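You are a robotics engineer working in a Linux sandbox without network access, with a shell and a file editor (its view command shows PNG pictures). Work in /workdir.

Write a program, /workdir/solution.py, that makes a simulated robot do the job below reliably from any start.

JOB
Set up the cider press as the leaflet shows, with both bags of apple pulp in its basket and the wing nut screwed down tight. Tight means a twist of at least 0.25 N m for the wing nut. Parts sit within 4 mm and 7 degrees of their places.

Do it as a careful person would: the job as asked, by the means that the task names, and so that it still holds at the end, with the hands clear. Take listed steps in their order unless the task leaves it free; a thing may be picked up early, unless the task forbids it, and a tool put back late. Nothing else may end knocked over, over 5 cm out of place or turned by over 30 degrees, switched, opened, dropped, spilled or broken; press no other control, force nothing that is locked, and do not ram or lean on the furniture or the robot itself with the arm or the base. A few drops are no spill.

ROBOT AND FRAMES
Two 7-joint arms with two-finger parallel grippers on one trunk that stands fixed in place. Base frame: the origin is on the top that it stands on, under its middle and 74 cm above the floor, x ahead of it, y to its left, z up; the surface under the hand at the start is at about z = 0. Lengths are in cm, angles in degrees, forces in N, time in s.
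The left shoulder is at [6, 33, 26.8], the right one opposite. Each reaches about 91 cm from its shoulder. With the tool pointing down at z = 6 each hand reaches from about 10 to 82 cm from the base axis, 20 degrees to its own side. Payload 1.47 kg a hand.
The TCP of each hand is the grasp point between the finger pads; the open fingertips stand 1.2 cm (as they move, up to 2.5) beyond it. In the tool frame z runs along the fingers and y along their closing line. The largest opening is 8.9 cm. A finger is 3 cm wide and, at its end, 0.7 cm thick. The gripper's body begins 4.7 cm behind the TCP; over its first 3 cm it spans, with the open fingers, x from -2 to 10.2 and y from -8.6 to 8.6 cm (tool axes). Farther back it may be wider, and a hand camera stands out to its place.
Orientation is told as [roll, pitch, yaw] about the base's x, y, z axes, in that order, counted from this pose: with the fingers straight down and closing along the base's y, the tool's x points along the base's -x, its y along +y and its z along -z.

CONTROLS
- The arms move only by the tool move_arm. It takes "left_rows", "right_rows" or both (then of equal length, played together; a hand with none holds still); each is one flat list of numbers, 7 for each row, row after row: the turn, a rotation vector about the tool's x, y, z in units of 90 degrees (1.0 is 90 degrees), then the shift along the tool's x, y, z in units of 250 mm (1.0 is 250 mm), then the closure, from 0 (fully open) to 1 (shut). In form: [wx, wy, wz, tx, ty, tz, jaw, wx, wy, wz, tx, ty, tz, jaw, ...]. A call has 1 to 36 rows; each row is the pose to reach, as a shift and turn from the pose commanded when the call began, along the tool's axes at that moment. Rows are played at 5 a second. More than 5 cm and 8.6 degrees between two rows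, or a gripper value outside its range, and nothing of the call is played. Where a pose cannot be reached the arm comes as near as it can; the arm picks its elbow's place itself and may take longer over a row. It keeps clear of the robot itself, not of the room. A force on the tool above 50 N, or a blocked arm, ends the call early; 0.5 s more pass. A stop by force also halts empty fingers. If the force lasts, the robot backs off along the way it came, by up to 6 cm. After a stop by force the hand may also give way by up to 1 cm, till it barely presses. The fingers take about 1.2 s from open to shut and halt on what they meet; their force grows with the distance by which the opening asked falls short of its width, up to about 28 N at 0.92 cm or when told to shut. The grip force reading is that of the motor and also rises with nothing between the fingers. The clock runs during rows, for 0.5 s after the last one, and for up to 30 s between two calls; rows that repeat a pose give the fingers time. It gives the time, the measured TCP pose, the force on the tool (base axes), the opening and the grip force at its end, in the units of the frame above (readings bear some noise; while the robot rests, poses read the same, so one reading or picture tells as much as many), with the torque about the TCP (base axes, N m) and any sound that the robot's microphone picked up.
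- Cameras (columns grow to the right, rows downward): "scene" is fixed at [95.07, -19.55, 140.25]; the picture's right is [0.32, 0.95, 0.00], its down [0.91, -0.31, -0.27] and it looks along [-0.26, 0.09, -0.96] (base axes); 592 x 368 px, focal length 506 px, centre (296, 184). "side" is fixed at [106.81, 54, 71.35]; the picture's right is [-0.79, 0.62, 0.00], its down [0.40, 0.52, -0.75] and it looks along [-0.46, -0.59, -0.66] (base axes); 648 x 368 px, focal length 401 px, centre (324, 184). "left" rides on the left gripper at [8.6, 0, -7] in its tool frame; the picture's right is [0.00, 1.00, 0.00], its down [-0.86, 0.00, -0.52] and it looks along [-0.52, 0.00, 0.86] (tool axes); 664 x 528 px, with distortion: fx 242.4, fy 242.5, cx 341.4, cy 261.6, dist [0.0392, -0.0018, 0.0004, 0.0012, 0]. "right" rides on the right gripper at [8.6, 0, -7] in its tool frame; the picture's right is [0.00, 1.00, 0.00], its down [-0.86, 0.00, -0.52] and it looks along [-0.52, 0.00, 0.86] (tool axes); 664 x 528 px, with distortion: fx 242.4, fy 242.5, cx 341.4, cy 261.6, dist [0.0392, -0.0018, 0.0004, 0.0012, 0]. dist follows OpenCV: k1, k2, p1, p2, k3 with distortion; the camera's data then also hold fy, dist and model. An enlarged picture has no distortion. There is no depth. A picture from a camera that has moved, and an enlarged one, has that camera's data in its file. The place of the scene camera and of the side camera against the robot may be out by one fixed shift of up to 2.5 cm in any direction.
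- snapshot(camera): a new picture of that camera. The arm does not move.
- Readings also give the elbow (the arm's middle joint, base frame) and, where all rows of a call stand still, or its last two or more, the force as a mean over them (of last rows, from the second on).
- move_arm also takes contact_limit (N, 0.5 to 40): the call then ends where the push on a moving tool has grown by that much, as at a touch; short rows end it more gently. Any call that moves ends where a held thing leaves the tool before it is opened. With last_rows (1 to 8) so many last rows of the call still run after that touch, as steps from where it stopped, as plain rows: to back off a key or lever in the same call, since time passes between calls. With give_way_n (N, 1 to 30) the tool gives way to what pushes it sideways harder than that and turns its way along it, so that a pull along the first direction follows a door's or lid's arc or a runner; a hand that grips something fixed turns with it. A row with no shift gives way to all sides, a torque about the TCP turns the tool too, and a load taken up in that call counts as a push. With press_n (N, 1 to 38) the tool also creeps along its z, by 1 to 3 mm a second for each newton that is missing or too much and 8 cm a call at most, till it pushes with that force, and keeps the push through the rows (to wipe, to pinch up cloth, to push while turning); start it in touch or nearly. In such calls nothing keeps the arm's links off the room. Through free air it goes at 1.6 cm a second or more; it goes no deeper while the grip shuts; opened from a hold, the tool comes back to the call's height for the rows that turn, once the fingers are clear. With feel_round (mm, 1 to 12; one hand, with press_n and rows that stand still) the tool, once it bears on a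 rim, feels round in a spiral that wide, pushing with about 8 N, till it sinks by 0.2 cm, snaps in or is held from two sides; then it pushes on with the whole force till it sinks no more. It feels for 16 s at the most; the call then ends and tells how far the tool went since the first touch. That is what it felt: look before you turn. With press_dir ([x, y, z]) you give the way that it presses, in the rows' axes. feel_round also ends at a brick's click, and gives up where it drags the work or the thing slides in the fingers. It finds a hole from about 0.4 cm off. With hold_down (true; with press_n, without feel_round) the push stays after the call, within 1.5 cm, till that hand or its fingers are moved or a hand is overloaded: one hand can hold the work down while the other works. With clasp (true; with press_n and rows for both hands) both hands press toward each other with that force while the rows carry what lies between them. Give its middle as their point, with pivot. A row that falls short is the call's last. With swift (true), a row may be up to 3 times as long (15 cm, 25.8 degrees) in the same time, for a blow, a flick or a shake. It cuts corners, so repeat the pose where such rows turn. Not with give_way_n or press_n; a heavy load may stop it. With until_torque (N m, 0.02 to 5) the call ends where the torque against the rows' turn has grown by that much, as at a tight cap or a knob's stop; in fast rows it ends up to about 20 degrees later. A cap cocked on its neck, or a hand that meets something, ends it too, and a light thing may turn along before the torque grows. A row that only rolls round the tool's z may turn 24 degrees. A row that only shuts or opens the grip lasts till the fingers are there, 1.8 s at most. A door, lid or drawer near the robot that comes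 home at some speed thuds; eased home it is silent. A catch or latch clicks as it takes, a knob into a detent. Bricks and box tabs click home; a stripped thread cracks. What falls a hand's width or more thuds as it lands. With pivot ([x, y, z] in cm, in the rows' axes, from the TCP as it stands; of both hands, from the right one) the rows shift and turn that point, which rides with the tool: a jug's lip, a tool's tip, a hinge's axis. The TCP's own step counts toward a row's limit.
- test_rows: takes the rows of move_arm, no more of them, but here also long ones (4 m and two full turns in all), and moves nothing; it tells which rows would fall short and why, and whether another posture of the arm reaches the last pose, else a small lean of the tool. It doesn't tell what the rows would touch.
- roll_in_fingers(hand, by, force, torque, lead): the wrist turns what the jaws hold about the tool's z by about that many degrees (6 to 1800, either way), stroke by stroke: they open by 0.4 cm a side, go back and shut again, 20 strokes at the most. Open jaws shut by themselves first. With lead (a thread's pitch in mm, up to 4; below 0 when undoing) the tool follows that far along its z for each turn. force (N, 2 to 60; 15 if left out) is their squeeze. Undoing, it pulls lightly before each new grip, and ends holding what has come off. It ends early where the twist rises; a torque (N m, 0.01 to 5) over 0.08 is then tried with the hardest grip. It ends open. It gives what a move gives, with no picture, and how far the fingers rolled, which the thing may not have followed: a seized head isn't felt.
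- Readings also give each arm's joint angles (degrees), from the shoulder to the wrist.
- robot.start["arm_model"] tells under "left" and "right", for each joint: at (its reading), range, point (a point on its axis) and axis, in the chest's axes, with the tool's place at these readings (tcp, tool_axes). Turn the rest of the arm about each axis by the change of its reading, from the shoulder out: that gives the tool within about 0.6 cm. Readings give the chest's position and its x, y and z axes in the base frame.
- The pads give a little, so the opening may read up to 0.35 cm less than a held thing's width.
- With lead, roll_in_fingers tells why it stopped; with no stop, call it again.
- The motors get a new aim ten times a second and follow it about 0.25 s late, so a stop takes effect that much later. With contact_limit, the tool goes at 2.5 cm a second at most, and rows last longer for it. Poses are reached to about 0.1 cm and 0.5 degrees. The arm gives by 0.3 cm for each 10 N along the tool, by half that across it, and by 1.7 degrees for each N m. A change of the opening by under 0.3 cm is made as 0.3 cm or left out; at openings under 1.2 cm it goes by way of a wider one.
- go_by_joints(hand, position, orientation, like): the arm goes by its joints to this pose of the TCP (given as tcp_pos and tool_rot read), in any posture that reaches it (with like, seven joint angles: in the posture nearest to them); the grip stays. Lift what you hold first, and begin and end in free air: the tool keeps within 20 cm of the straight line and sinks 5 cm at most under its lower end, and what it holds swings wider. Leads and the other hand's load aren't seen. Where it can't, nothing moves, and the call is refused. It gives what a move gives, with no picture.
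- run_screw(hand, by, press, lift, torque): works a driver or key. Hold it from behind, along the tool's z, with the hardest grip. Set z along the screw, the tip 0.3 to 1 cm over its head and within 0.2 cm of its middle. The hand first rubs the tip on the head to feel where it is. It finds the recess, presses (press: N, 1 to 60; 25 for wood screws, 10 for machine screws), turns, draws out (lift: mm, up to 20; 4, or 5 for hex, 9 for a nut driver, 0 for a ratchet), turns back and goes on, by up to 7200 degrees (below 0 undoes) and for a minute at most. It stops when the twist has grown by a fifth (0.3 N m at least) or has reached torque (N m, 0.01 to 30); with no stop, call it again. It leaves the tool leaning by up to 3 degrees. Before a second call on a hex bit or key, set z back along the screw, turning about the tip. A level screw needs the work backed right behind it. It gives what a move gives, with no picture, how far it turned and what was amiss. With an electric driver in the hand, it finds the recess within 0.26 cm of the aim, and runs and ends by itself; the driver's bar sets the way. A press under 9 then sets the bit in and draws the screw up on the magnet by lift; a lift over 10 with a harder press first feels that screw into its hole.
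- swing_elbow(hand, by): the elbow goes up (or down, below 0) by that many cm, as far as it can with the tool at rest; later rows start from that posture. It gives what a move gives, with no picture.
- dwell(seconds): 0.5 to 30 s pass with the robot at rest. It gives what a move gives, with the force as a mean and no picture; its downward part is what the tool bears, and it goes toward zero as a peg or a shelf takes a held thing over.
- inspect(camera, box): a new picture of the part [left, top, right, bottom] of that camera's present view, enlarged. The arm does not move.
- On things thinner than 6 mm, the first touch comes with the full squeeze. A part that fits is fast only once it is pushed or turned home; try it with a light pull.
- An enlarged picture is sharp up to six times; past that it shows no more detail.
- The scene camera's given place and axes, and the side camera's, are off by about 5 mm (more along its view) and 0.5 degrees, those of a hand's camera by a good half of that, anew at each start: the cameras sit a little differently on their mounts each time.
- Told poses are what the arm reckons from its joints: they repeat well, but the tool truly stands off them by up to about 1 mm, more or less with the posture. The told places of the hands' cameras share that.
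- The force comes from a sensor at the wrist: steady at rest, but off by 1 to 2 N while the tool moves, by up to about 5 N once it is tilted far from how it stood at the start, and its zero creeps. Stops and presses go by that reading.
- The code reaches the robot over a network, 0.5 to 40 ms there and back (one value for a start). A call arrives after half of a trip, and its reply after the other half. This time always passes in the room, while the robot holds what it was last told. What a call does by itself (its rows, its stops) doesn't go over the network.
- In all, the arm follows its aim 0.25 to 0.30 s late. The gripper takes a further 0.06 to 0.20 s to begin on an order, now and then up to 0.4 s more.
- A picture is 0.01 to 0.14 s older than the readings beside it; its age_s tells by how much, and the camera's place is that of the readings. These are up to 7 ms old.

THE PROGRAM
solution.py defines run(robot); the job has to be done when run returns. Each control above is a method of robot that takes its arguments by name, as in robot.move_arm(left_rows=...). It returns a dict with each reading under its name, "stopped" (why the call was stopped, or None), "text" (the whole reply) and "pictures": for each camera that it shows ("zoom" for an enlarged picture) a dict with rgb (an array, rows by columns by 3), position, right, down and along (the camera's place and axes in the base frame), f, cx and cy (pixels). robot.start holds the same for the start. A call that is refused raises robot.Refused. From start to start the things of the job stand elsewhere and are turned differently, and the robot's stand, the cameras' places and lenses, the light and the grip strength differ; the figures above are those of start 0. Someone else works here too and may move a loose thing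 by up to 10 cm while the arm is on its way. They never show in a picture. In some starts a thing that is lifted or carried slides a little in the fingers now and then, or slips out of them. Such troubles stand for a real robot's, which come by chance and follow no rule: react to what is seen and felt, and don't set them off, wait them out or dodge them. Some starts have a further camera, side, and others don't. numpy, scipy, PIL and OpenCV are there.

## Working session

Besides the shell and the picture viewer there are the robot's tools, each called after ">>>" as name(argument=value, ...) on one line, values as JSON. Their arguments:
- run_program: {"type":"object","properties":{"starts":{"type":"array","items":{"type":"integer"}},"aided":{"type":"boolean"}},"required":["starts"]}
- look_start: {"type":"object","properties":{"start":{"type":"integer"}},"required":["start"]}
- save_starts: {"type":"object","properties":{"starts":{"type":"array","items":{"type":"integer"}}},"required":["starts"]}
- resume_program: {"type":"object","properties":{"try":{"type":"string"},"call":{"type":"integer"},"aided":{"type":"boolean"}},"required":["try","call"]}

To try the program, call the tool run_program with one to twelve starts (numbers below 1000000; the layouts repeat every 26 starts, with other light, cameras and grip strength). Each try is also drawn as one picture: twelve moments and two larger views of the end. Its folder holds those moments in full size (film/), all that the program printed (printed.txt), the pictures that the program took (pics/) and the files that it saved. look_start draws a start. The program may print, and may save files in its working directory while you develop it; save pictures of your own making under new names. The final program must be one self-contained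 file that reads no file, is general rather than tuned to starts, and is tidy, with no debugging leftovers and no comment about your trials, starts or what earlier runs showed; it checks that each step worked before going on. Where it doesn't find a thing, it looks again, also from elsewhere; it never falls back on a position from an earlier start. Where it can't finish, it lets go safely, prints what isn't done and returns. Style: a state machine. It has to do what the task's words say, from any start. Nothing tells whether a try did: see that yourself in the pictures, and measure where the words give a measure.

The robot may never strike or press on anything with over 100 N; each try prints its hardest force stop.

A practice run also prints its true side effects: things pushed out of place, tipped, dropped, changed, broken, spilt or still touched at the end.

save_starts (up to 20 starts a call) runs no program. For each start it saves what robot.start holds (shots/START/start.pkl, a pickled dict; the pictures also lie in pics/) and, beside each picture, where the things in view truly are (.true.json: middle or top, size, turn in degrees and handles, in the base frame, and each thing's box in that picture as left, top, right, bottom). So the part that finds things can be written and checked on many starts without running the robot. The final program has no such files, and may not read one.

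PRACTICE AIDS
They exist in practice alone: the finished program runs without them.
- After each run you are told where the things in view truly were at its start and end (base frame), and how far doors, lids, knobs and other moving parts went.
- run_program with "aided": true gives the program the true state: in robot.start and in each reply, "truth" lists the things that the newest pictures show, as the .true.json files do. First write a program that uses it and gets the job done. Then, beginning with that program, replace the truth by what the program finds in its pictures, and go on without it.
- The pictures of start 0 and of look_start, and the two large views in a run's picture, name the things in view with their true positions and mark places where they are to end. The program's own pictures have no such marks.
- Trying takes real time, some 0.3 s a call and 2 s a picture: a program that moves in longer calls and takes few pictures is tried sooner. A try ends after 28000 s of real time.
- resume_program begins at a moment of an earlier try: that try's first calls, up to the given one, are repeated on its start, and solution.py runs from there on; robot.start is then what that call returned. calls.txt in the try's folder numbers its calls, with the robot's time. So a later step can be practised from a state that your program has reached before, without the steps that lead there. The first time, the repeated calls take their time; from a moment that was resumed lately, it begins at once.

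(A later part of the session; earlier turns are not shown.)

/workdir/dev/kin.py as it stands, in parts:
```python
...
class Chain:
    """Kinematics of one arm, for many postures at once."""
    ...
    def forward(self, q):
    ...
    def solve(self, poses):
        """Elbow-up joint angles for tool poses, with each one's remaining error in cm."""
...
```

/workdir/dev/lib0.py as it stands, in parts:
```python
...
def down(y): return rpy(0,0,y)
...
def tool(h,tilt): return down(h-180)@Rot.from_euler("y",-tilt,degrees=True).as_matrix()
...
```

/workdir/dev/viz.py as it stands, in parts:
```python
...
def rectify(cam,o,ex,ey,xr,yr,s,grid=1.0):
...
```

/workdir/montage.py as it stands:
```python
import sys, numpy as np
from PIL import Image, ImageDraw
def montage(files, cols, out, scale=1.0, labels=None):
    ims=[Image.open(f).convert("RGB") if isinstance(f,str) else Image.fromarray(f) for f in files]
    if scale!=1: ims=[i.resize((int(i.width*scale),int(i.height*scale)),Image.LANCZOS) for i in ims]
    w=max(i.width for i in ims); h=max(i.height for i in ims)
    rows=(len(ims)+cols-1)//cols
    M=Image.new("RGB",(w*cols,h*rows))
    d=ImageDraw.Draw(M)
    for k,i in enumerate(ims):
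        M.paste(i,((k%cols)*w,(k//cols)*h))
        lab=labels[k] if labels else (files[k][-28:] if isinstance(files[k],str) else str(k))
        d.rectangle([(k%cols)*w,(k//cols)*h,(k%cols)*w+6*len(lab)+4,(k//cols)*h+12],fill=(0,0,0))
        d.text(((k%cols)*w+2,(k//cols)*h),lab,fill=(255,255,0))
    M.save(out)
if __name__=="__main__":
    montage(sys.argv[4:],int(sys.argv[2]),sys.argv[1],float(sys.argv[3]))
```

```bash
cd /workdir && cat dev/e3.py && python3 - <<'E'
import sys; sys.path.insert(0,'dev')
import pickle, numpy as np
G=pickle.load(open('dev/gripper.pkl','rb'))
print(len(G)); 
for g in G: print([type(x).__name__ if not isinstance(x,(str,float,int)) else x for x in g])
E
```

```text
def run(robot):
    L,Rr=Arm(robot,"left"),Arm(robot,"right")
    log=[]
    Rr.go([45,-25,42]); L.go([50,28,42]);
    # left camera looks along -y at the right gripper
    L.go([52,30,36],rpy(-50,0,0)@R0@down(90)); L.show()
    def shot(tag):
        cam=robot.snapshot(camera="left")["pictures"]["left"]
        z=zoom_on(robot,"left",cam,Rr.p+[-2,0,9],17)
        log.append((tag,z,Rr.p.copy(),Rr.R.copy(),Rr.width))
        c2=robot.snapshot(camera="right")["pictures"]["right"]
        log.append((tag+"own",c2,Rr.p.copy(),Rr.R.copy(),Rr.width))
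        Rr.show(tag)
    L.go([52,22,36],Rot.from_euler("x",-115,degrees=True).as_matrix()@down(90)); L.show()
    Rr.go([52,-22,34]); shot("side open")
    Rr.go(jaw=0.7,hold=5); shot("side .7")
    Rr.go(R=down(-90),jaw=0,hold=3); shot("front open")
    for j in (0.4,0.55,0.7,0.85,1.0):
        Rr.go(jaw=j,hold=5); shot("front %.2f"%j); print(Rr.r["right_grip_force"])
    pickle.dump(log,open("views.pkl","wb"))
16
['side open', 'dict', 'ndarray', 'ndarray', 8.88]
['side openown', 'dict', 'ndarray', 'ndarray', 8.88]
['side .7', 'dict', 'ndarray', 'ndarray', 2.69]
['side .7own', 'dict', 'ndarray', 'ndarray', 2.69]
['front open', 'dict', 'ndarray', 'ndarray', 8.88]
['front openown', 'dict', 'ndarray', 'ndarray', 8.88]
['front 0.40', 'dict', 'ndarray', 'ndarray', 5.28]
['front 0.40own', 'dict', 'ndarray', 'ndarray', 5.28]
['front 0.55', 'dict', 'ndarray', 'ndarray', 4.0]
['front 0.55own', 'dict', 'ndarray', 'ndarray', 4.0]
['front 0.70', 'dict', 'ndarray', 'ndarray', 2.69]
['front 0.70own', 'dict', 'ndarray', 'ndarray', 2.69]
['front 0.85', 'dict', 'ndarray', 'ndarray', 1.28]
['front 0.85own', 'dict', 'ndarray', 'ndarray', 1.28]
['front 1.00', 'dict', 'ndarray', 'ndarray', 0.0]
['front 1.00own', 'dict', 'ndarray', 'ndarray', 0.0]
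```

```bash
cd /workdir && python3 - <<'E'
import sys; sys.path.insert(0,'dev')
from viz import *
G=pickle.load(open('dev/gripper.pkl','rb'))
ims=[];labs=[]
for tag,cam,p,R,w in G:
    if tag=='side .7': ims.append(rectify(cam,p,R[:,0],R[:,2],(-10,14),(-20,4),22,2)); labs.append(tag)
    if tag in('front open','front 0.40','front 0.70','front 0.85'): ims.append(rectify(cam,p,R[:,1],R[:,2],(-12,12),(-20,4),22,2)); labs.append(tag)
    if tag=='front 0.55own': ims.append(cv2.resize(cam['rgb'],(528,420))); labs.append(tag)
montage(ims,3,'v/a.png',1,labs)
E
```

```text
(no output)
```

View /workdir/v/a.png

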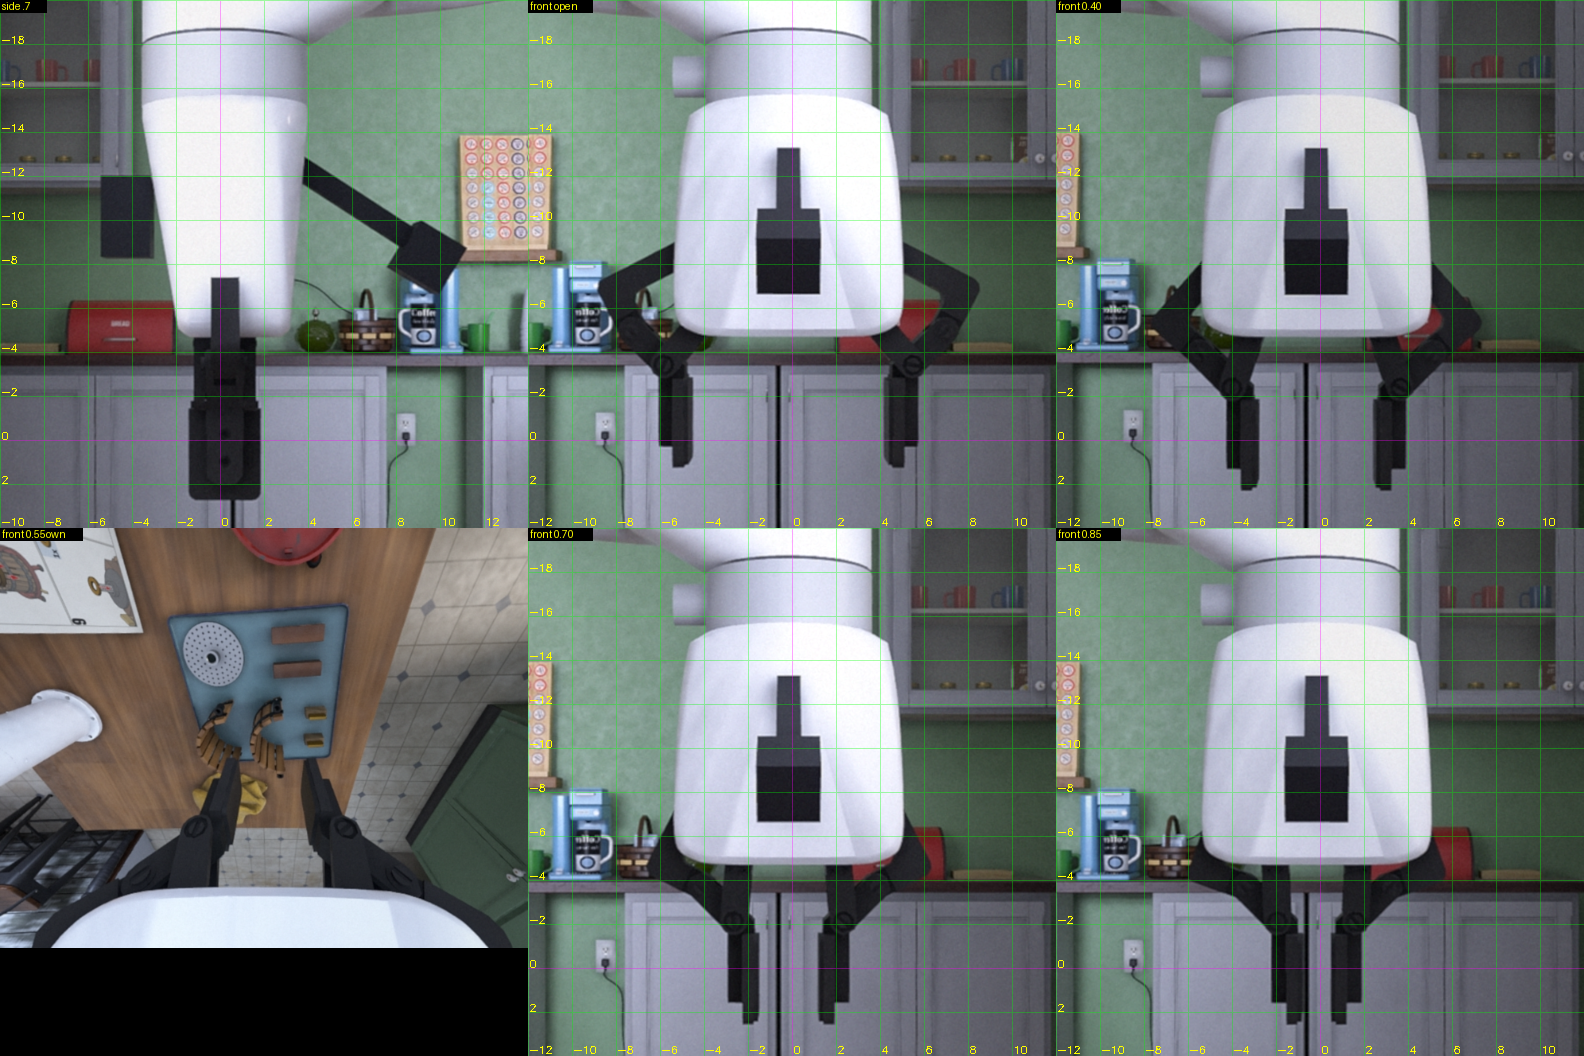

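```bash
cd /workdir && cat > dev/p1.py <<'E'
"""Set up the cider press as its leaflet shows, then screw the wing nut down.

Lengths are in cm and angles in degrees. A pose is a 4 x 4 matrix in the robot's base frame.
The press frame stands on the table under the spindle, with x toward the spout.
"""
import math
from dataclasses import dataclass, field
from functools import lru_cache

import cv2
import numpy as np
from scipy.spatial import ConvexHull
from scipy.spatial.transform import Rotation

TRAY_FLOOR = 0.4
SPINDLE_TOP = 22.4
FULL_OPENING = 8.88
TOOL_AT_REST = np.diag([-1.0, 1.0, -1.0])


class Trouble(Exception):
    """A step did not go as planned."""


# ---------------------------------------------------------------- poses

def wrap(angle):
    return (angle + 180) % 360 - 180


def frame(x=0.0, y=0.0, z=0.0, yaw=0.0):
    c, s = math.cos(math.radians(yaw)), math.sin(math.radians(yaw))
    return np.array([[c, -s, 0, x], [s, c, 0, y], [0, 0, 1, z], [0, 0, 0, 1.0]])


def tool_frame(position, heading, tilt=0.0):
    """Fingers down, camera toward `heading`; `tilt` turns about the closing line and lowers the camera."""
    c, s = math.cos(math.radians(tilt)), math.sin(math.radians(tilt))
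    return frame(*position, heading) @ np.array([[c, 0, -s, 0], [0, -1, 0, 0], [-s, 0, -c, 0], [0, 0, 0, 1.0]])


def raised(pose, by):
    return frame(z=by) @ pose


def moved(pose, points):
    return points @ np.swapaxes(pose[..., :3, :3], -1, -2) + pose[..., None, :3, 3]


def yaw_of(pose):
    return math.degrees(math.atan2(pose[1, 0], pose[0, 0]))


def lean_of(pose):
    return math.degrees(math.acos(min(1.0, pose[2, 2])))


def heading_of(tool):
    return math.degrees(math.atan2(tool[0, 1], -tool[1, 1]))


def tilt_of(tool):
    return math.degrees(math.atan2(-tool[2, 0], -tool[2, 2]))


def apart(a, b):
    """Distance and angle between two poses."""
    turn = Rotation.from_matrix(a[:3, :3].T @ b[:3, :3]).magnitude()
    return np.linalg.norm(a[:3, 3] - b[:3, 3]), math.degrees(turn)


def between(a, b, share):
    pose = np.eye(4)
    turn = Rotation.from_matrix(a[:3, :3].T @ b[:3, :3]).as_rotvec()
    pose[:3, :3] = a[:3, :3] @ Rotation.from_rotvec(turn * share).as_matrix()
    pose[:3, 3] = a[:3, 3] + (b[:3, 3] - a[:3, 3]) * share
    return pose


inverse = np.linalg.inv
E
cat > dev/p2.py <<'E'


# ---------------------------------------------------------------- shapes

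def arc(radius, first=0.0, last=360.0, steps=None, x=0.0, y=0.0):
    steps = steps or max(8, int(radius * math.radians(abs(last - first)) / 0.35))
    angles = np.radians(np.linspace(first, last, steps + 1))
    return np.c_[x + radius * np.cos(angles), y + radius * np.sin(angles)]


def oblong(length, width, x=0.0, y=0.0, turn=0.0):
    corners = np.array([[1, 1, 0], [-1, 1, 0], [-1, -1, 0], [1, -1, 0], [1, 1, 0]]) * [length / 2, width / 2, 0]
    return moved(frame(yaw=turn), corners + [x, y, 0])[:, :2]


def level(outline, z):
    return np.c_[outline, np.full(len(outline), z)]


def slab(low, high):
    """Corners of a body between two rectangles, each given as x0, x1, y0, y1, z."""
    return np.array([[[[x, y, r[4]] for y in r[2:4]] for x in r[:2]] for r in (low, high)], float)


class Shape:
    """A rigid thing: convex bodies that take up room, and the edges that a camera can see."""

    def __init__(self):
        self.bodies = []

    def body(self, outline, low, high):
        self.bodies.append(np.r_[level(outline, low), level(outline, high)])

    def box(self, outline, low, high):
        self.body(outline, low, high)

    def drum(self, radius, low, high, x=0.0, y=0.0):
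        self.body(arc(radius, steps=12, x=x, y=y), low, high)

    def ring(self, inner, outer, low, high, first=0, last=360, pieces=12):
        cuts = np.linspace(first, last, pieces + 1)
        for a, b in zip(cuts, cuts[1:]):
            self.body(np.r_[arc(outer, a, b, 2), arc(inner, a, b, 1)], low, high)


def build_shapes():
    s = {name: Shape() for name in ("pan", "drain plate", "basket half", "staple", "staple holder", "bag", "half-moon plate",
                                    "block", "thrust plate", "washer", "washer holder", "wing nut", "leaflet")}
    p = s["pan"]
    p.drum(8.9, 4.1, 4.5); p.ring(8.5, 8.9, 4.5, 6.2); p.drum(0.7, 4.5, SPINDLE_TOP); p.box(oblong(2.2, 1.2, 9.8), 4.0, 5.2)
    p = s["drain plate"]
    p.drum(5.85, 0, 0.5); p.drum(1.3, 0.5, 2.4)
    p = s["basket half"]
    for k in range(-4, 5): p.box(oblong(0.8, 1.7, 6.4, turn=20 * k), 0, 10)
    for side in (1, -1): p.drum(0.75, 7.8, 9.0, 1.15, 8.0 * side)
    p = s["staple"]
    p.box(oblong(3.6, 0.8), 2.5, 4.2)
    for side in (1, -1): p.drum(0.25, 0, 2.5, 1.15 * side)
    s["staple holder"].box(oblong(4.6, 1.7), -0.2, 2.4)
    s["bag"].ring(1.7, 5.6, 0, 7, -86, 86, 4)
    p = s["half-moon plate"]
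    p.ring(1.0, 5.75, 0, 1.2, -88, 88, 4); p.box(oblong(1.5, 7.2, 3.0), 1.2, 2.8)
    s["block"].box(oblong(9.2, 2.6), 0, 2.6)
    p = s["thrust plate"]
    p.drum(4.0, 0, 0.5); p.drum(1.45, 0.5, 2.0)
    s["washer"].drum(1.7, 0, 0.4)
    s["washer holder"].box(oblong(5, 2.1), -0.8, 0)
    p = s["wing nut"]
    p.drum(1.6, 0, 3.2); p.box(oblong(9.3, 0.84), 0.78, 1.62)
    for side in (1, -1): p.drum(0.75, 0.45, 1.95, 4.65 * side)
    p = s["leaflet"]
    for k in range(8): p.box(oblong(19.3 / 8, 42, -9.65 + (k + 0.5) * 19.3 / 8), 0, 26.5 * min(1, (8.5 - k) / 8))
    return s


SHAPES = build_shapes()
E
cat > dev/p3.py <<'E'


# ---------------------------------------------------------------- the gripper and the room around it

def finger_reach(opening):
    """How far the fingertips stand beyond the TCP."""
    return math.sqrt(5.5 ** 2 - (opening / 2 - 0.89) ** 2) - 3.0


def gripper_bodies(opening):
    tip, half = finger_reach(opening), opening / 2
    knuckle = 5.3 + 0.39 * opening
    finger = [slab((-1.5, 1.5, half, half + 0.7, tip), (-1.5, 1.5, half, half + 0.7, tip - 4)),
              slab((-0.8, 0.8, half, half + 1.45, tip - 1), (-0.8, 0.8, half, half + 1.45, tip - 4)),
              slab((-1.45, 1.45, half + 0.2, half + 1.6, tip - 4), (-1.45, 1.45, half, half + 3.2, tip - 6.2)),
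              slab((-0.7, 0.7, half + 1, half + 3, tip - 5.7), (-0.7, 0.7, half + 1, knuckle, tip - 6.8)),
              slab((-0.7, 0.7, 4, knuckle, tip - 6.8), (-0.7, 0.7, 4, knuckle, tip - 9))]
    return finger + [body * [1, -1, 1] for body in finger] + [
        slab((-2, 2.8, -5.2, 5.2, -4.7), (-3.7, 3.8, -5.2, 5.2, -15)),
        slab((-3.8, 3.8, -5.5, 5.5, -15), (-4.5, 4.5, -5.5, 5.5, -24)),
        slab((-5.6, -3.2, -1.5, 1.5, -8.3), (-5.6, -3.2, -1.5, 1.5, -12)),
        slab((9.2, 9.9, -1.5, 1.5, -6.6), (7.4, 11.2, -1.5, 1.5, -8.2)),
        slab((7.5, 11.1, -1.5, 1.5, -8.2), (3.5, 5.5, -0.6, 0.6, -12.5))]


@lru_cache(maxsize=None)
def gripper_skin(opening):
    """Points all over the outside of the gripper, in the tool frame."""
    skin = []
    for corners in gripper_bodies(opening):
        shares = [np.linspace(0, 1, 2 + int(np.linalg.norm(np.diff(corners, axis=k), axis=3).max() / 1.1)) for k in range(3)]
        grid = np.stack(np.meshgrid(*shares), -1).reshape(-1, 3)
        grid = grid[((grid == 0) | (grid == 1)).any(1)]
        weights = np.stack([1 - grid, grid], 2)
        skin.append(np.einsum("na,nb,nc,abcd->nd", weights[:, 0], weights[:, 1], weights[:, 2], corners))
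    return np.concatenate(skin)


class Relief:
    """Height map of what stands on the table. The hand comes and goes vertically, so this tells what it meets."""
    CELL = 0.2
    CORNER = np.array([-25.0, -100.0])

    def __init__(self, bodies):
        self.heights = np.zeros((700, 1000), np.float32)
        self.grown = {}
        for body in sorted(bodies, key=lambda body: body[:, 2].max()):
            cells = np.round((body[:, :2] - self.CORNER) / self.CELL * 16).astype(np.int32)[:, ::-1]
            cv2.fillConvexPoly(self.heights, cv2.convexHull(cells.copy()), float(body[:, 2].max()), shift=4)

    def headroom(self, points, margin):
        """Least height of each set of points over anything within `margin` of them."""
        if margin not in self.grown:
            size = 2 * round(margin / self.CELL) + 1
            self.grown[margin] = cv2.dilate(self.heights, cv2.getStructuringElement(cv2.MORPH_ELLIPSE, (size, size)))
        cells = np.round((points[..., :2] - self.CORNER) / self.CELL).astype(int)
        cells = np.clip(cells, 0, np.array(self.heights.shape) - 1)
        return (points[..., 2] - self.grown[margin][cells[..., 0], cells[..., 1]]).min(-1)

    def crowding(self, poses, opening):
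        """A cost for each tool pose that grows as things come near the gripper; infinite where they touch."""
        skin = gripper_skin(round(opening, 1))
        fingers, rest = moved(poses, skin[skin[:, 2] > -1.6]), moved(poses, skin[skin[:, 2] <= -1.6])
        cost = np.zeros(len(poses))
        for margin, price in ((0.0, np.inf), (0.2, 6), (0.4, 3), (0.8, 1.5), (1.4, 0.7), (2.2, 0.3)):
            tight = (self.headroom(fingers, margin) < 0.05) | (self.headroom(rest, margin) < 0.2 + 0.6 * margin)
            cost[tight] += price
        return cost


# ---------------------------------------------------------------- the arms

E
cat dev/kin.py >> dev/p3.py && cat >> dev/p3.py <<'E'


class Hand:
    """One arm: its latest readings, and its moves."""

    def __init__(self, robot, side):
        self.robot, self.side = robot, side
        self.chain = Chain(robot.start, side)
        self.read(robot.start)
        self.closure = 1 - min(1.0, self.opening / FULL_OPENING)

    def read(self, reply):
        self.pose = frame(*reply[self.side + "_tcp_pos"])
        self.pose[:3, :3] = Rotation.from_euler("xyz", reply[self.side + "_tool_rot"], degrees=True).as_matrix() @ TOOL_AT_REST
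        self.force = np.array(reply[self.side + "_wrist_force"], float)
        self.opening = reply[self.side + "_gripper_width"]
        self.joints = np.array(reply[self.side + "_joint angles"], float)
        return reply

    def play(self, poses, **guards):
        """Go through the poses in one call; tells why it was stopped, or None."""
        rows = []
        for step in inverse(self.pose) @ np.array(poses):
            rows += [*Rotation.from_matrix(step[:3, :3]).as_rotvec() / (math.pi / 2), *step[:3, 3] / 25, self.closure]
        return self.read(self.robot.move_arm(**{self.side + "_rows": [float(v) for v in rows]}, **guards))["stopped"]

    def set_opening(self, opening, rows=2):
        self.closure = 1 - opening / FULL_OPENING
        self.play([self.pose] * rows)

    def follow(self, waypoints, pace=4.0):
        """Travel along the waypoints, gathering speed and losing it gently; `pace` is in cm a row."""
        for _ in range(6):
            route = [self.pose] + list(waypoints)
            marks = np.cumsum([0] + [max(gap / pace, turn / 7.5, 1e-6) for gap, turn in map(apart, route, route[1:])])
            count = math.ceil(marks[-1]) + (2 if marks[-1] > 0.5 else 0)
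            speeds = np.minimum(1, np.minimum(np.arange(1, count + 1), np.arange(count, 0, -1)) / 3)
            shares = np.interp(np.cumsum(speeds)[:36] / speeds.sum() * marks[-1], marks, np.arange(len(route)))
            legs = np.minimum(shares.astype(int), len(route) - 2)
            poses = [between(route[k], route[k + 1], share - k) for k, share in zip(legs, shares)]
            stopped = self.play(poses)
            if stopped:
                raise Trouble(f"the {self.side} arm was stopped: {stopped}")
            gap, turn = apart(self.pose, poses[-1])
            if gap > 1.0 or turn > 4:
                raise Trouble(f"the {self.side} arm fell short by {gap:.1f} cm and {turn:.0f} degrees")
            if count <= 36:
                return
            waypoints = route[legs[-1] + 1:]

    def settle(self, goal, pace=3.0):
        """Go straight to a pose, and trim what is left of the way."""
        for _ in range(3):
            gap, turn = apart(self.pose, goal)
            if gap < 0.07 and turn < 0.5:
                break
            self.follow([goal], pace)

    def feel(self, goal, limit=5.0, pace=0.5):
        """Go straight to a pose slowly; True if something was touched on the way."""
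        start = self.pose
        legs = math.ceil(apart(start, goal)[0] / 7 + 1e-6)
        for leg in range(1, legs + 1):
            end = between(start, goal, leg / legs)
            gap, turn = apart(self.pose, end)
            count = min(36, math.ceil(max(gap / pace, turn / 3) + 1e-6))
            if self.play([between(self.pose, end, k / count) for k in range(1, count + 1)], contact_limit=limit):
                return True
        if apart(self.pose, goal)[0] > 0.6:
            raise Trouble(f"the {self.side} arm fell short")
        return False

    def unfold(self, goal):
        """Go to a pose by the joints, into the posture with the elbow straight above the arm."""
        like, _ = self.chain.solve(goal[None])
        orientation = Rotation.from_matrix(goal[:3, :3] @ TOOL_AT_REST).as_euler("xyz", degrees=True)
        self.read(self.robot.go_by_joints(hand=self.side, position=goal[:3, 3].tolist(), orientation=orientation.tolist(),
                                          like=like[0].tolist()))

    def strain(self, poses, relief):
        """A cost for each tool pose that grows toward the arm's limits; infinite beyond them or where a link meets something."""
        joints, error = self.chain.solve(poses)
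        room = np.minimum(joints - self.chain.range[:, 0], self.chain.range[:, 1] - joints).min(1)
        points = self.chain.forward(joints)[2]
        links = np.concatenate([points[:, [a]] + np.linspace(0, 1, 7)[:, None] * (points[:, [b]] - points[:, [a]])
                                for a, b in ((3, 4), (4, 6))], 1)
        cost = np.clip(22 - room, 0, None) / 8 + np.clip(60 - joints[:, 3], 0, None) / 12
        return np.where((error > 0.1) | (room < 4) | (relief.headroom(links, 6.0) < 6), np.inf, cost)

    def flight(self, start, goal, relief, outline):
        """Poses that rise from `start`, swing about the shoulder over everything, and end above `goal`.

        `outline` holds the points of the gripper and its load. Gives None where the arm cannot follow.
        """
        shoulder = self.chain.shoulder
        ends = []
        for pose in (start, goal):
            out = pose[:3, 3] - shoulder
            bearing = math.degrees(math.atan2(out[1], out[0]))
            roll = -self.chain.sense * self.chain.solve(pose[None])[0][0, 6]
            ends.append([math.hypot(*out[:2]), bearing, roll + wrap(heading_of(pose) - bearing - roll), tilt_of(pose), pose[2, 3]])
        a, b = np.array(ends)
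        count = 2 + int(max(np.linalg.norm(goal[:2, 3] - start[:2, 3]) / 1.5, np.abs(b - a)[2:4].max() / 7))
        poses = np.array([tool_frame([*shoulder[:2] + arc(radius, bearing, bearing, 1)[0], z], bearing + roll, tilt)
                          for radius, bearing, roll, tilt, z in np.linspace(a, b, count)])
        least = poses[:, 2, 3] + np.maximum(0, 2.0 - relief.headroom(moved(poses, outline), 3.0))
        poses[:, 2, 3] = np.minimum(np.maximum.accumulate(least), np.maximum.accumulate(least[::-1])[::-1])
        poses[:, 2, 3] = [max(z - 1.2 * abs(k - n) for n, z in enumerate(poses[:, 2, 3])) for k in range(count)]
        return list(poses) if np.isfinite(self.strain(poses, relief)).all() else None
E
python3 - <<'E'
import sys,time,pickle
src="".join(open(f'/workdir/dev/p{i}.py').read() for i in (1,2,3)); exec(src)
sys.path.insert(0,'/workdir/dev'); import lib0
print(np.abs(tool_frame([0,0,0],33,21)[:3,:3]-lib0.tool(33,21)).max(), heading_of(tool_frame([0,0,0],133,21)), tilt_of(tool_frame([0,0,0],133,21)))
print(gripper_skin(3.0).shape)
E
```

```text
2.220446049250313e-16 133.0 21.0
(1758, 3)
```

```bash
cd /workdir && cat > dev/p5.py <<'E'


# ---------------------------------------------------------------- how each part is held and where it goes

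@dataclass
class Kind:
    seats: list          # x, y, z and yaw of its places in the press frame
    symmetry: int        # how many turns about the upright leave it the same
    grips: list          # (cost, tool pose in the part's frame)
    width: float         # between the pads
    spread: float        # opening to go down over it
    release: float       # opening to let go of it
    aside: float = 0.0   # how far from the spindle it is kept on the way down
    drop: float = 0.0    # height over its place from which it has to be let go


def grips(x, y, low, heading, tilts, width, depth):
    """Tool poses that put a point `depth` behind the fingertips over x, y, with the pads' lowest corner at `low`."""
    found, tip = [], finger_reach(width)
    for tilt in tilts:
        pose = tool_frame([x, y, low], heading, tilt)
        pose[:2, 3] -= (tip - depth) * pose[:2, 2]
        pose[2, 3] += tip * abs(pose[2, 2]) + 1.5 * abs(pose[2, 0])
        found.append((abs(tilt - tilts[0]) / 8, pose))
    return found


ANY_TURN = 24
UPRIGHT = (0, -10, 10, -20, 20, -30, 30)
KINDS = {
    "drain plate": Kind([(0, 0, 4.5, 0)], ANY_TURN, grips(0.24, 0, 0.7, 0, (37, 42), 2.6, 1.2), 2.6, 4.6, 3.6),
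    "basket half": Kind([(0, 0, 4.5, 0), (0, 0, 4.5, 180)], 1,
                        [g for s in (1, -1) for g in grips(6.3, 0, 6.1, 90 * s, (-18, -23, 20), 1.2, 2.0)], 1.2, 3.2, 2.3, aside=1.0),
    "staple": Kind([(0, 8, 11.0, 0), (0, -8, 11.0, 0)], 2, grips(0, 0, 2.8, 0, UPRIGHT, 0.8, 0.7), 0.8, 2.4, 1.8),
    "bag": Kind([(0, 0, 5.0, 0), (0, 0, 5.0, 180)], 1,
                [g for s in (1, -1) for g in grips(2.8, 3.3 * s, 5.6, 90 * s, (0, 10, 20), 4.8, 0.7)], 4.8, 7.0, 6.0, drop=4.1),
    "half-moon plate": Kind([(0, 0, 12.0, 0), (0, 0, 12.0, 180)], 1,
                            [g for s in (1, -1) for g in grips(3, -s, 1.4, 90 * s, (-30, -36), 1.5, 0.9)
                             + grips(3, s, 1.4, 90 * s, (22, 30), 1.5, 0.9)], 1.5, 3.2, 2.3, aside=0.8),
    "block": Kind([(0, 2.35, 14.8, 0), (0, -2.35, 14.8, 0)], 2,
                  grips(2.8, 0, 1.0, 0, (0, 10, 20), 2.6, 0.8) + grips(-2.8, 0, 1.0, 0, (-12, -20, -30), 2.6, 0.8), 2.6, 4.2, 3.3, aside=0.6),
    "thrust plate": Kind([(0, 0, 17.4, 0)], ANY_TURN, grips(0, 0, 0.75, 0, UPRIGHT, 2.9, 0.7), 2.9, 4.8, 3.9),
    "washer": Kind([(0, 0, 19.4, 0)], ANY_TURN, grips(0, 0, -0.35, 0, UPRIGHT[:5], 3.4, 0.55), 3.4, 5.2, 4.4),
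    "wing nut": Kind([(0, 0, 19.8, 0)], 2, grips(0, 0, 1.9, 0, UPRIGHT, 3.2, 0.7), 3.2, 5.0, 4.2),
}


@dataclass(eq=False)
class Thing:
    name: str
    pose: np.ndarray
    seat: tuple = None

    def bodies(self):
        return [moved(self.pose, body) for body in SHAPES[self.name].bodies]


@dataclass
class Plan:
    hand: Hand
    grip: np.ndarray     # the tool in the part's frame
    seat: tuple
    place: np.ndarray    # the part in the press frame


def load_outline(name, held, opening):
    """Points of the gripper and of the part that it holds, in the tool frame."""
    return np.concatenate([gripper_skin(opening)] + [moved(held, body) for body in SHAPES[name].bodies])


def make_plan(part, seats, pan, hands, relief):
    """The easiest way to take a part and bring it to one of the seats, with either hand."""
    kind = KINDS[part.name]
    turns = np.array([frame(yaw=360 * k / kind.symmetry) for k in range(kind.symmetry)])
    ends = [(seat, frame(*seat) @ frame(yaw=yaw)) for seat in seats
            for yaw in np.arange(0, 360, 360 / (ANY_TURN if part.name == "wing nut" else kind.symmetry))]
    options = []
    for cost, grip in kind.grips:
        takes = part.pose @ turns @ grip
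        puts = pan.pose @ np.array([raised(place, kind.drop) for _, place in ends]) @ grip
        above = raised(puts, SPINDLE_TOP + 2 - seats[0][2] - kind.drop)
        take_room, put_room = relief.crowding(takes, kind.spread), relief.crowding(puts, kind.release)
        for hand in hands:
            take = take_room + np.maximum(hand.strain(takes, relief), hand.strain(raised(takes, 7), relief))
            put = put_room + np.maximum(hand.strain(puts, relief), hand.strain(above, relief))
            way = np.linalg.norm(takes[0, :2, 3] - hand.chain.shoulder[:2]) / 25
            for i in np.argsort(take)[:3]:
                for j in np.argsort(put)[:3]:
                    swing = abs(wrap(heading_of(takes[i]) - heading_of(puts[j]))) / 180
                    options.append((cost + take[i] + put[j] + way + swing, Plan(hand, turns[i] @ grip, *ends[j]), takes[i], above[j]))
    for cost, plan, take, over in sorted(options, key=lambda option: option[0])[:40]:
        if np.isfinite(cost) and plan.hand.flight(take, over, relief, load_outline(part.name, inverse(plan.grip), kind.width)):
            print("   plan", part.name, plan.hand.side, "cost %.1f" % cost, "take h %.0f t %.0f" % (heading_of(take), tilt_of(take)), "put h %.0f" % heading_of(over), plan.seat)
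            return plan
    raise Trouble(f"neither hand can take the {part.name} to its place")
E
cat > dev/truth.py <<'E'


# ---- dev only: poses from the practice aid
TRUE_NAMES={"press pan":("pan",-90,0.45),"drain plate":("drain plate",0,0),"basket half":("basket half",90,3.55),"lock staple":("staple",-90,0),
 "apple pulp bag":("bag",90,2.95),"half-moon plate":("half-moon plate",90,2.95),"press block":("block",-90,0),"thrust plate":("thrust plate",0,0),
 "brass washer":("washer",-90,0),"wing nut":("wing nut",0,0),"press leaflet":("leaflet",-90,0)}
def true_things(truth):
    out=[]
    for t in truth:
        if t["name"] not in TRUE_NAMES: continue
        n,dy,off=TRUE_NAMES[t["name"]]
        z=0 if n in("pan","leaflet") else t["centre"][2]-t["size"][2]/2
        th=Thing(n,frame(*t["centre"][:2],z,t["yaw"]+dy)@frame(-off)); th.tilt=t["tilt"]; out.append(th)
    return out
def with_holders(ts):
    return ts+[Thing(t.name+" holder",t.pose.copy()) for t in ts if t.name in("staple","washer") and t.pose[2,3]<3]
def start_truth(i):
    import json,pickle
    s=pickle.load(open(f'/workdir/shots/{i}/start.pkl','rb')); seen={}
    for c in s['pictures']:
        for t in json.load(open(f'/workdir/shots/{i}/pics/000_{c}.true.json'))['things']: seen[(t['name'],tuple(t['centre']))]=t
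    return s,true_things(seen.values())
E
cat > dev/t_plan.py <<'E'
import sys,time,pickle,types
exec("".join(open(f'/workdir/dev/{n}.py').read() for n in ("p1","p2","p3","p5","truth")))
for i in map(int,sys.argv[1:]):
    s,ts=start_truth(i); ts=with_holders(ts); robot=types.SimpleNamespace(start=s); hands=[Hand(robot,"left"),Hand(robot,"right")]
    pan=[t for t in ts if t.name=="pan"][0]; print("start",i); t0=time.time()
    for name,kind in KINDS.items():
        for _ in kind.seats:
            seats=[x for x in kind.seats if not any(t.name==name and t.seat==x for t in ts)]
            for part in [t for t in ts if t.name==name and t.seat is None]:
                try: plan=make_plan(part,seats,pan,hands,Relief([b for t in ts if t is not part and not (t.name=="staple holder" and name=="staple" and apart(t.pose,part.pose)[0]<1) for b in t.bodies()])); break
                except Trouble as e: print("   !!",e); plan=None
            if plan is None: part.pose=pan.pose@frame(*seats[0]); part.seat=seats[0]
            else: part.pose=pan.pose@plan.place; part.seat=plan.seat
    print("   time",time.time()-t0)
E
python3 dev/t_plan.py 10 11 4
```

```text
start 10
   plan drain plate right cost 2.7 take h 123 t 37 put h 167 (0, 0, 4.5, 0)
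   plan basket half right cost 7.4 take h 93 t -23 put h 92 (0, 0, 4.5, 180)
   plan basket half right cost 8.8 take h -87 t -23 put h 92 (0, 0, 4.5, 0)
   !! neither hand can take the staple to its place
   !! neither hand can take the staple to its place
   !! neither hand can take the staple to its place
   plan bag left cost 3.8 take h 90 t 10 put h 92 (0, 0, 5.0, 180)
   plan bag left cost 7.4 take h 90 t 10 put h -88 (0, 0, 5.0, 0)
   !! neither hand can take the half-moon plate to its place
   !! neither hand can take the half-moon plate to its place
   !! neither hand can take the half-moon plate to its place
   plan block right cost 5.5 take h 3 t -12 put h 2 (0, 2.35, 14.8, 0)
   plan block right cost 13.7 take h 3 t -0 put h 2 (0, -2.35, 14.8, 0)
   plan thrust plate left cost 3.7 take h 90 t -0 put h 32 (0, 0, 17.4, 0)
   plan washer left cost 6.8 take h 15 t -20 put h 17 (0, 0, 19.4, 0)
   plan wing nut left cost 2.7 take h 90 t -0 put h 92 (0, 0, 19.8, 0)
   time 6.855956554412842
start 11
   plan drain plate right cost 3.1 take h 173 t 37 put h 180 (0, 0, 4.5, 0)
   plan basket half right cost 8.4 take h -52 t -23 put h -45 (0, 0, 4.5, 180)
   plan basket half right cost 9.7 take h -52 t -23 put h 135 (0, 0, 4.5, 0)
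   !! neither hand can take the staple to its place
   !! neither hand can take the staple to its place
   !! neither hand can take the staple to its place
   plan bag right cost 4.1 take h 135 t 10 put h 135 (0, 0, 5.0, 180)
   plan bag right cost 5.5 take h 135 t 10 put h -45 (0, 0, 5.0, 0)
   !! neither hand can take the half-moon plate to its place
   !! neither hand can take the half-moon plate to its place
   !! neither hand can take the half-moon plate to its place
   plan block right cost 7.0 take h 38 t -0 put h 45 (0, 2.35, 14.8, 0)
   plan block right cost 8.0 take h 38 t -12 put h 45 (0, -2.35, 14.8, 0)
   plan thrust plate left cost 2.7 take h 100 t -0 put h 75 (0, 0, 17.4, 0)
   plan washer left cost 5.7 take h 45 t 20 put h 45 (0, 0, 19.4, 0)
   plan wing nut left cost 4.2 take h -45 t 10 put h -90 (0, 0, 19.8, 0)
   time 6.875993013381958
start 4
   plan drain plate right cost 3.1 take h 124 t 37 put h 180 (0, 0, 4.5, 0)
   plan basket half right cost 7.5 take h 94 t -23 put h 90 (0, 0, 4.5, 180)
   plan basket half left cost 9.8 take h -86 t -23 put h 90 (0, 0, 4.5, 0)
   !! neither hand can take the staple to its place
   !! neither hand can take the staple to its place
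   !! neither hand can take the staple to its place
   plan bag left cost 3.9 take h 126 t 10 put h 90 (0, 0, 5.0, 180)
   plan bag left cost 5.2 take h 90 t 10 put h -90 (0, 0, 5.0, 0)
   !! neither hand can take the half-moon plate to its place
   !! neither hand can take the half-moon plate to its place
   !! neither hand can take the half-moon plate to its place
   plan block left cost 6.2 take h 4 t -0 put h 0 (0, 2.35, 14.8, 0)
   plan block left cost 14.0 take h 4 t -0 put h 0 (0, -2.35, 14.8, 0)
   plan thrust plate left cost 3.7 take h 90 t -0 put h 30 (0, 0, 17.4, 0)
   plan washer left cost 6.9 take h 15 t -20 put h 15 (0, 0, 19.4, 0)
   plan wing nut left cost 2.8 take h 90 t -0 put h 90 (0, 0, 19.8, 0)
   time 6.76622462272644
```

```bash
cd /workdir && sed -i 's/0.8, 2.4, 1.8),/0.8, 2.4, 1.8, drop=0.9),/' dev/p5.py && cat > dev/t_dbg.py <<'E'
import sys,time,pickle,types
exec("".join(open(f'/workdir/dev/{n}.py').read() for n in ("p1","p2","p3","p5","truth")))
pan=Thing("pan",frame(50,0,0,0)); ts=[pan]
for name,kind in KINDS.items():
    for seat in kind.seats:
        rel=Relief([b for t in ts for b in t.bodies()])
        for c,g in kind.grips:
            P=pan.pose@raised(frame(*seat),kind.drop)@g; skin=gripper_skin(kind.release); W=moved(P,skin)
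            out=[]
            for m in (0,.2,.4,.8):
                h=rel.headroom(W[:,None],m); k=h.argmin(); out.append("%.1f:%5.2f %s"%(m,h[k],skin[k].round(1) if h[k]<.2 else ""))
            if seat==kind.seats[-1]: print(name,"h%.0f t%.0f"%(heading_of(g),tilt_of(g)),*out)
        ts.append(Thing(name,pan.pose@frame(*seat)))
E
python3 dev/t_dbg.py | cut -c1-170 | head -50
```

```text
drain plate h0 t37 0.0: 0.75  0.2: 0.75  0.4: 0.75  0.8: 0.75 
drain plate h0 t42 0.0: 0.74  0.2: 0.74  0.4: 0.74  0.8: 0.74 
basket half h90 t-18 0.0: 4.40  0.2:-4.65 [ 0.7 -6.2 -4.3] 0.4:-5.00 [ 0.7 -5.5 -3.9] 0.8:-5.00 [ 0.7 -5.5 -3.9]
basket half h90 t-23 0.0: 5.18  0.2: 4.40  0.4:-4.68 [ 0.7 -6.2 -4.3] 0.8:-5.02 [ 0.7 -5.5 -3.9]
basket half h90 t20 0.0: 4.40  0.2: 4.40  0.4:-5.00 [-0.7 -5.5 -3.9] 0.8:-5.00 [-0.7 -5.5 -3.9]
basket half h-90 t-18 0.0: 4.40  0.2:-4.65 [ 0.7  6.2 -4.3] 0.4:-5.00 [ 0.7  5.5 -3.9] 0.8:-5.00 [ 0.7  5.5 -3.9]
basket half h-90 t-23 0.0: 5.18  0.2: 4.40  0.4:-3.77 [ 2.1  5.2 -4.7] 0.8:-5.02 [ 0.7  5.5 -3.9]
basket half h-90 t20 0.0: 4.40  0.2: 4.40  0.4:-5.00 [-0.7  5.5 -3.9] 0.8:-5.00 [-0.7  5.5 -3.9]
staple h0 t-0 0.0: 0.18 [-1.5 -1.6  2.5] 0.2: 0.18 [-1.5 -1.6  2.5] 0.4: 0.18 [-1.5 -1.6  2.5] 0.8: 0.18 [-1.5 -0.9  2.5]
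staple h0 t-10 0.0: 0.18 [-1.5 -1.6  2.5] 0.2: 0.18 [-1.5 -1.6  2.5] 0.4: 0.18 [-1.5 -1.6  2.5] 0.8: 0.18 [-1.5 -0.9  2.5]
staple h0 t10 0.0: 0.18 [ 1.5 -1.6  2.5] 0.2: 0.18 [ 1.5 -1.6  2.5] 0.4: 0.18 [ 1.5 -0.9  2.5] 0.8: 0.18 [ 1.5 -0.9  2.5]
staple h0 t-20 0.0: 0.18 [-1.5 -1.6  2.5] 0.2: 0.18 [-1.5 -1.6  2.5] 0.4: 0.18 [-1.5 -0.9  2.5] 0.8: 0.18 [-1.5 -0.9  2.5]
staple h0 t20 0.0: 0.18 [ 1.5 -1.6  2.5] 0.2: 0.18 [ 1.5 -1.6  2.5] 0.4: 0.18 [ 1.5 -0.9  2.5] 0.8: 0.18 [ 1.5 -0.9  2.5]
staple h0 t-30 0.0: 0.18 [-1.5 -1.6  2.5] 0.2: 0.18 [-1.5 -1.6  2.5] 0.4: 0.18 [-1.5 -0.9  2.5] 0.8: 0.18 [-1.5 -0.9  2.5]
staple h0 t30 0.0: 0.18 [ 1.5 -1.6  2.5] 0.2: 0.18 [ 1.5 -1.6  2.5] 0.4: 0.18 [ 1.5 -0.9  2.5] 0.8: 0.18 [ 1.5 -0.9  2.5]
bag h90 t-0 0.0: 0.41  0.2: 0.41  0.4: 0.41  0.8:-0.71 [-2.  -3.1 -4.7]
bag h90 t10 0.0: 0.58  0.2: 0.58  0.4: 0.58  0.8: 0.41 
bag h90 t20 0.0: 1.08  0.2: 0.74  0.4: 0.74  0.8: 0.40 
bag h-90 t-0 0.0: 0.41  0.2: 0.41  0.4: 0.41  0.8:-0.71 [-2.   2.1 -4.7]
bag h-90 t10 0.0: 0.58  0.2: 0.58  0.4: 0.58  0.8: 0.41 
bag h-90 t20 0.0: 1.08  0.2: 0.74  0.4: 0.74  0.8: 0.40 
half-moon plate h90 t-30 0.0:-6.98 [ 0.8 -2.6  1.5] 0.2:-6.98 [ 0.8 -2.6  1.5] 0.4:-7.38 [ 0.  -2.6  1.5] 0.8:-8.50 [-0.5 -1.8  2.5]
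half-moon plate h90 t-36 0.0:-6.84 [ 0.8 -2.6  1.5] 0.2:-6.84 [ 0.8 -2.6  1.5] 0.4:-7.31 [ 0.  -2.6  1.5] 0.8:-8.41 [-0.5 -1.8  2.5]
half-moon plate h90 t22 0.0:-7.21 [-0.8 -2.6  1.5] 0.2:-7.21 [-0.8 -2.6  1.5] 0.4:-7.51 [ 0.  -2.6  1.5] 0.8:-8.25 [-0.5 -1.8  2.5]
half-moon plate h90 t30 0.0:-6.98 [-0.8 -2.6  1.5] 0.2:-6.98 [-0.8 -2.6  1.5] 0.4:-7.38 [ 0.  -2.6  1.5] 0.8:-8.50 [ 0.5 -1.8  2.5]
half-moon plate h-90 t-30 0.0:-6.98 [0.8 2.6 1.5] 0.2:-6.98 [0.8 2.6 1.5] 0.4:-7.38 [0.  2.6 1.5] 0.8:-8.50 [-0.5  1.8  2.5]
half-moon plate h-90 t-36 0.0:-6.84 [0.8 2.6 1.5] 0.2:-6.84 [0.8 2.6 1.5] 0.4:-7.31 [0.  2.6 1.5] 0.8:-8.41 [-0.5  1.8  2.5]
half-moon plate h-90 t22 0.0:-7.21 [-0.8  2.6  1.5] 0.2:-7.21 [-0.8  2.6  1.5] 0.4:-7.51 [0.  2.6 1.5] 0.8:-8.25 [-0.5  1.8  2.5]
half-moon plate h-90 t30 0.0:-6.98 [-0.8  2.6  1.5] 0.2:-6.98 [-0.8  2.6  1.5] 0.4:-7.38 [0.  2.6 1.5] 0.8:-8.50 [0.5 1.8 2.5]
block h0 t-0 0.0: 1.04  0.2:-0.56 [-0.8 -3.1  1.4] 0.4:-6.56 [-1.5 -2.3  2.4] 0.8:-6.56 [-1.5 -1.6  2.4]
block h0 t10 0.0: 1.21  0.2:-0.46 [ 0.8 -3.1  1.4] 0.4:-6.04 [-1.5 -2.3  2.4] 0.8:-6.04 [-1.5 -1.6  2.4]
block h0 t20 0.0: 1.38  0.2:-0.39 [ 0.8 -3.1  1.4] 0.4:-5.54 [-1.5 -2.3  2.4] 0.8:-5.54 [-1.5 -1.6  2.4]
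block h0 t-12 0.0: 1.24  0.2:-0.44 [-0.8 -3.1  1.4] 0.4:-0.44 [-0.8 -3.1  1.4] 0.8:-5.94 [ 1.5 -1.6  2.4]
block h0 t-20 0.0: 1.38  0.2:-0.39 [-0.8 -3.1  1.4] 0.4:-0.39 [-0.8 -3.1  1.4] 0.8:-5.54 [ 1.5 -1.6  2.4]
block h0 t-30 0.0: 1.03  0.2:-0.35 [-0.8 -3.1  1.4] 0.4:-0.35 [-0.8 -3.1  1.4] 0.8:-5.07 [ 1.5 -1.6  2.4]
thrust plate h0 t-0 0.0: 0.82  0.2: 0.82  0.4: 0.82  0.8: 0.82 
thrust plate h0 t-10 0.0: 0.82  0.2: 0.82  0.4: 0.82  0.8: 0.82 
thrust plate h0 t10 0.0: 0.82  0.2: 0.82  0.4: 0.82  0.8: 0.82 
thrust plate h0 t-20 0.0: 0.82  0.2: 0.82  0.4: 0.82  0.8: 0.82 
thrust plate h0 t20 0.0: 0.82  0.2: 0.82  0.4: 0.82  0.8: 0.82 
thrust plate h0 t-30 0.0: 0.81  0.2: 0.81  0.4: 0.81  0.8: 0.81 
thrust plate h0 t30 0.0: 0.81  0.2: 0.81  0.4: 0.81  0.8: 0.81 
washer h0 t-0 0.0: 1.25  0.2: 1.25  0.4: 1.25  0.8:-0.25 [-0.5  2.2  2.3]
washer h0 t-10 0.0: 1.25  0.2: 1.25  0.4: 1.25  0.8:-0.08 [-0.5  2.2  2.3]
washer h0 t10 0.0: 1.25  0.2: 1.25  0.4: 1.25  0.8:-0.08 [0.5 2.2 2.3]
washer h0 t-20 0.0: 1.24  0.2: 1.24  0.4: 1.24  0.8: 0.08 [-0.5  2.2  2.3]
washer h0 t20 0.0: 1.24  0.2: 1.24  0.4: 1.24  0.8: 0.08 [0.5 2.2 2.3]
wing nut h0 t-0 0.0: 3.89  0.2: 2.99  0.4: 1.99  0.8: 1.99 
wing nut h0 t-10 0.0: 3.89  0.2: 3.23  0.4: 2.16  0.8: 1.99 
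wing nut h0 t10 0.0: 3.89  0.2: 3.23  0.4: 2.16  0.8: 1.99 
```

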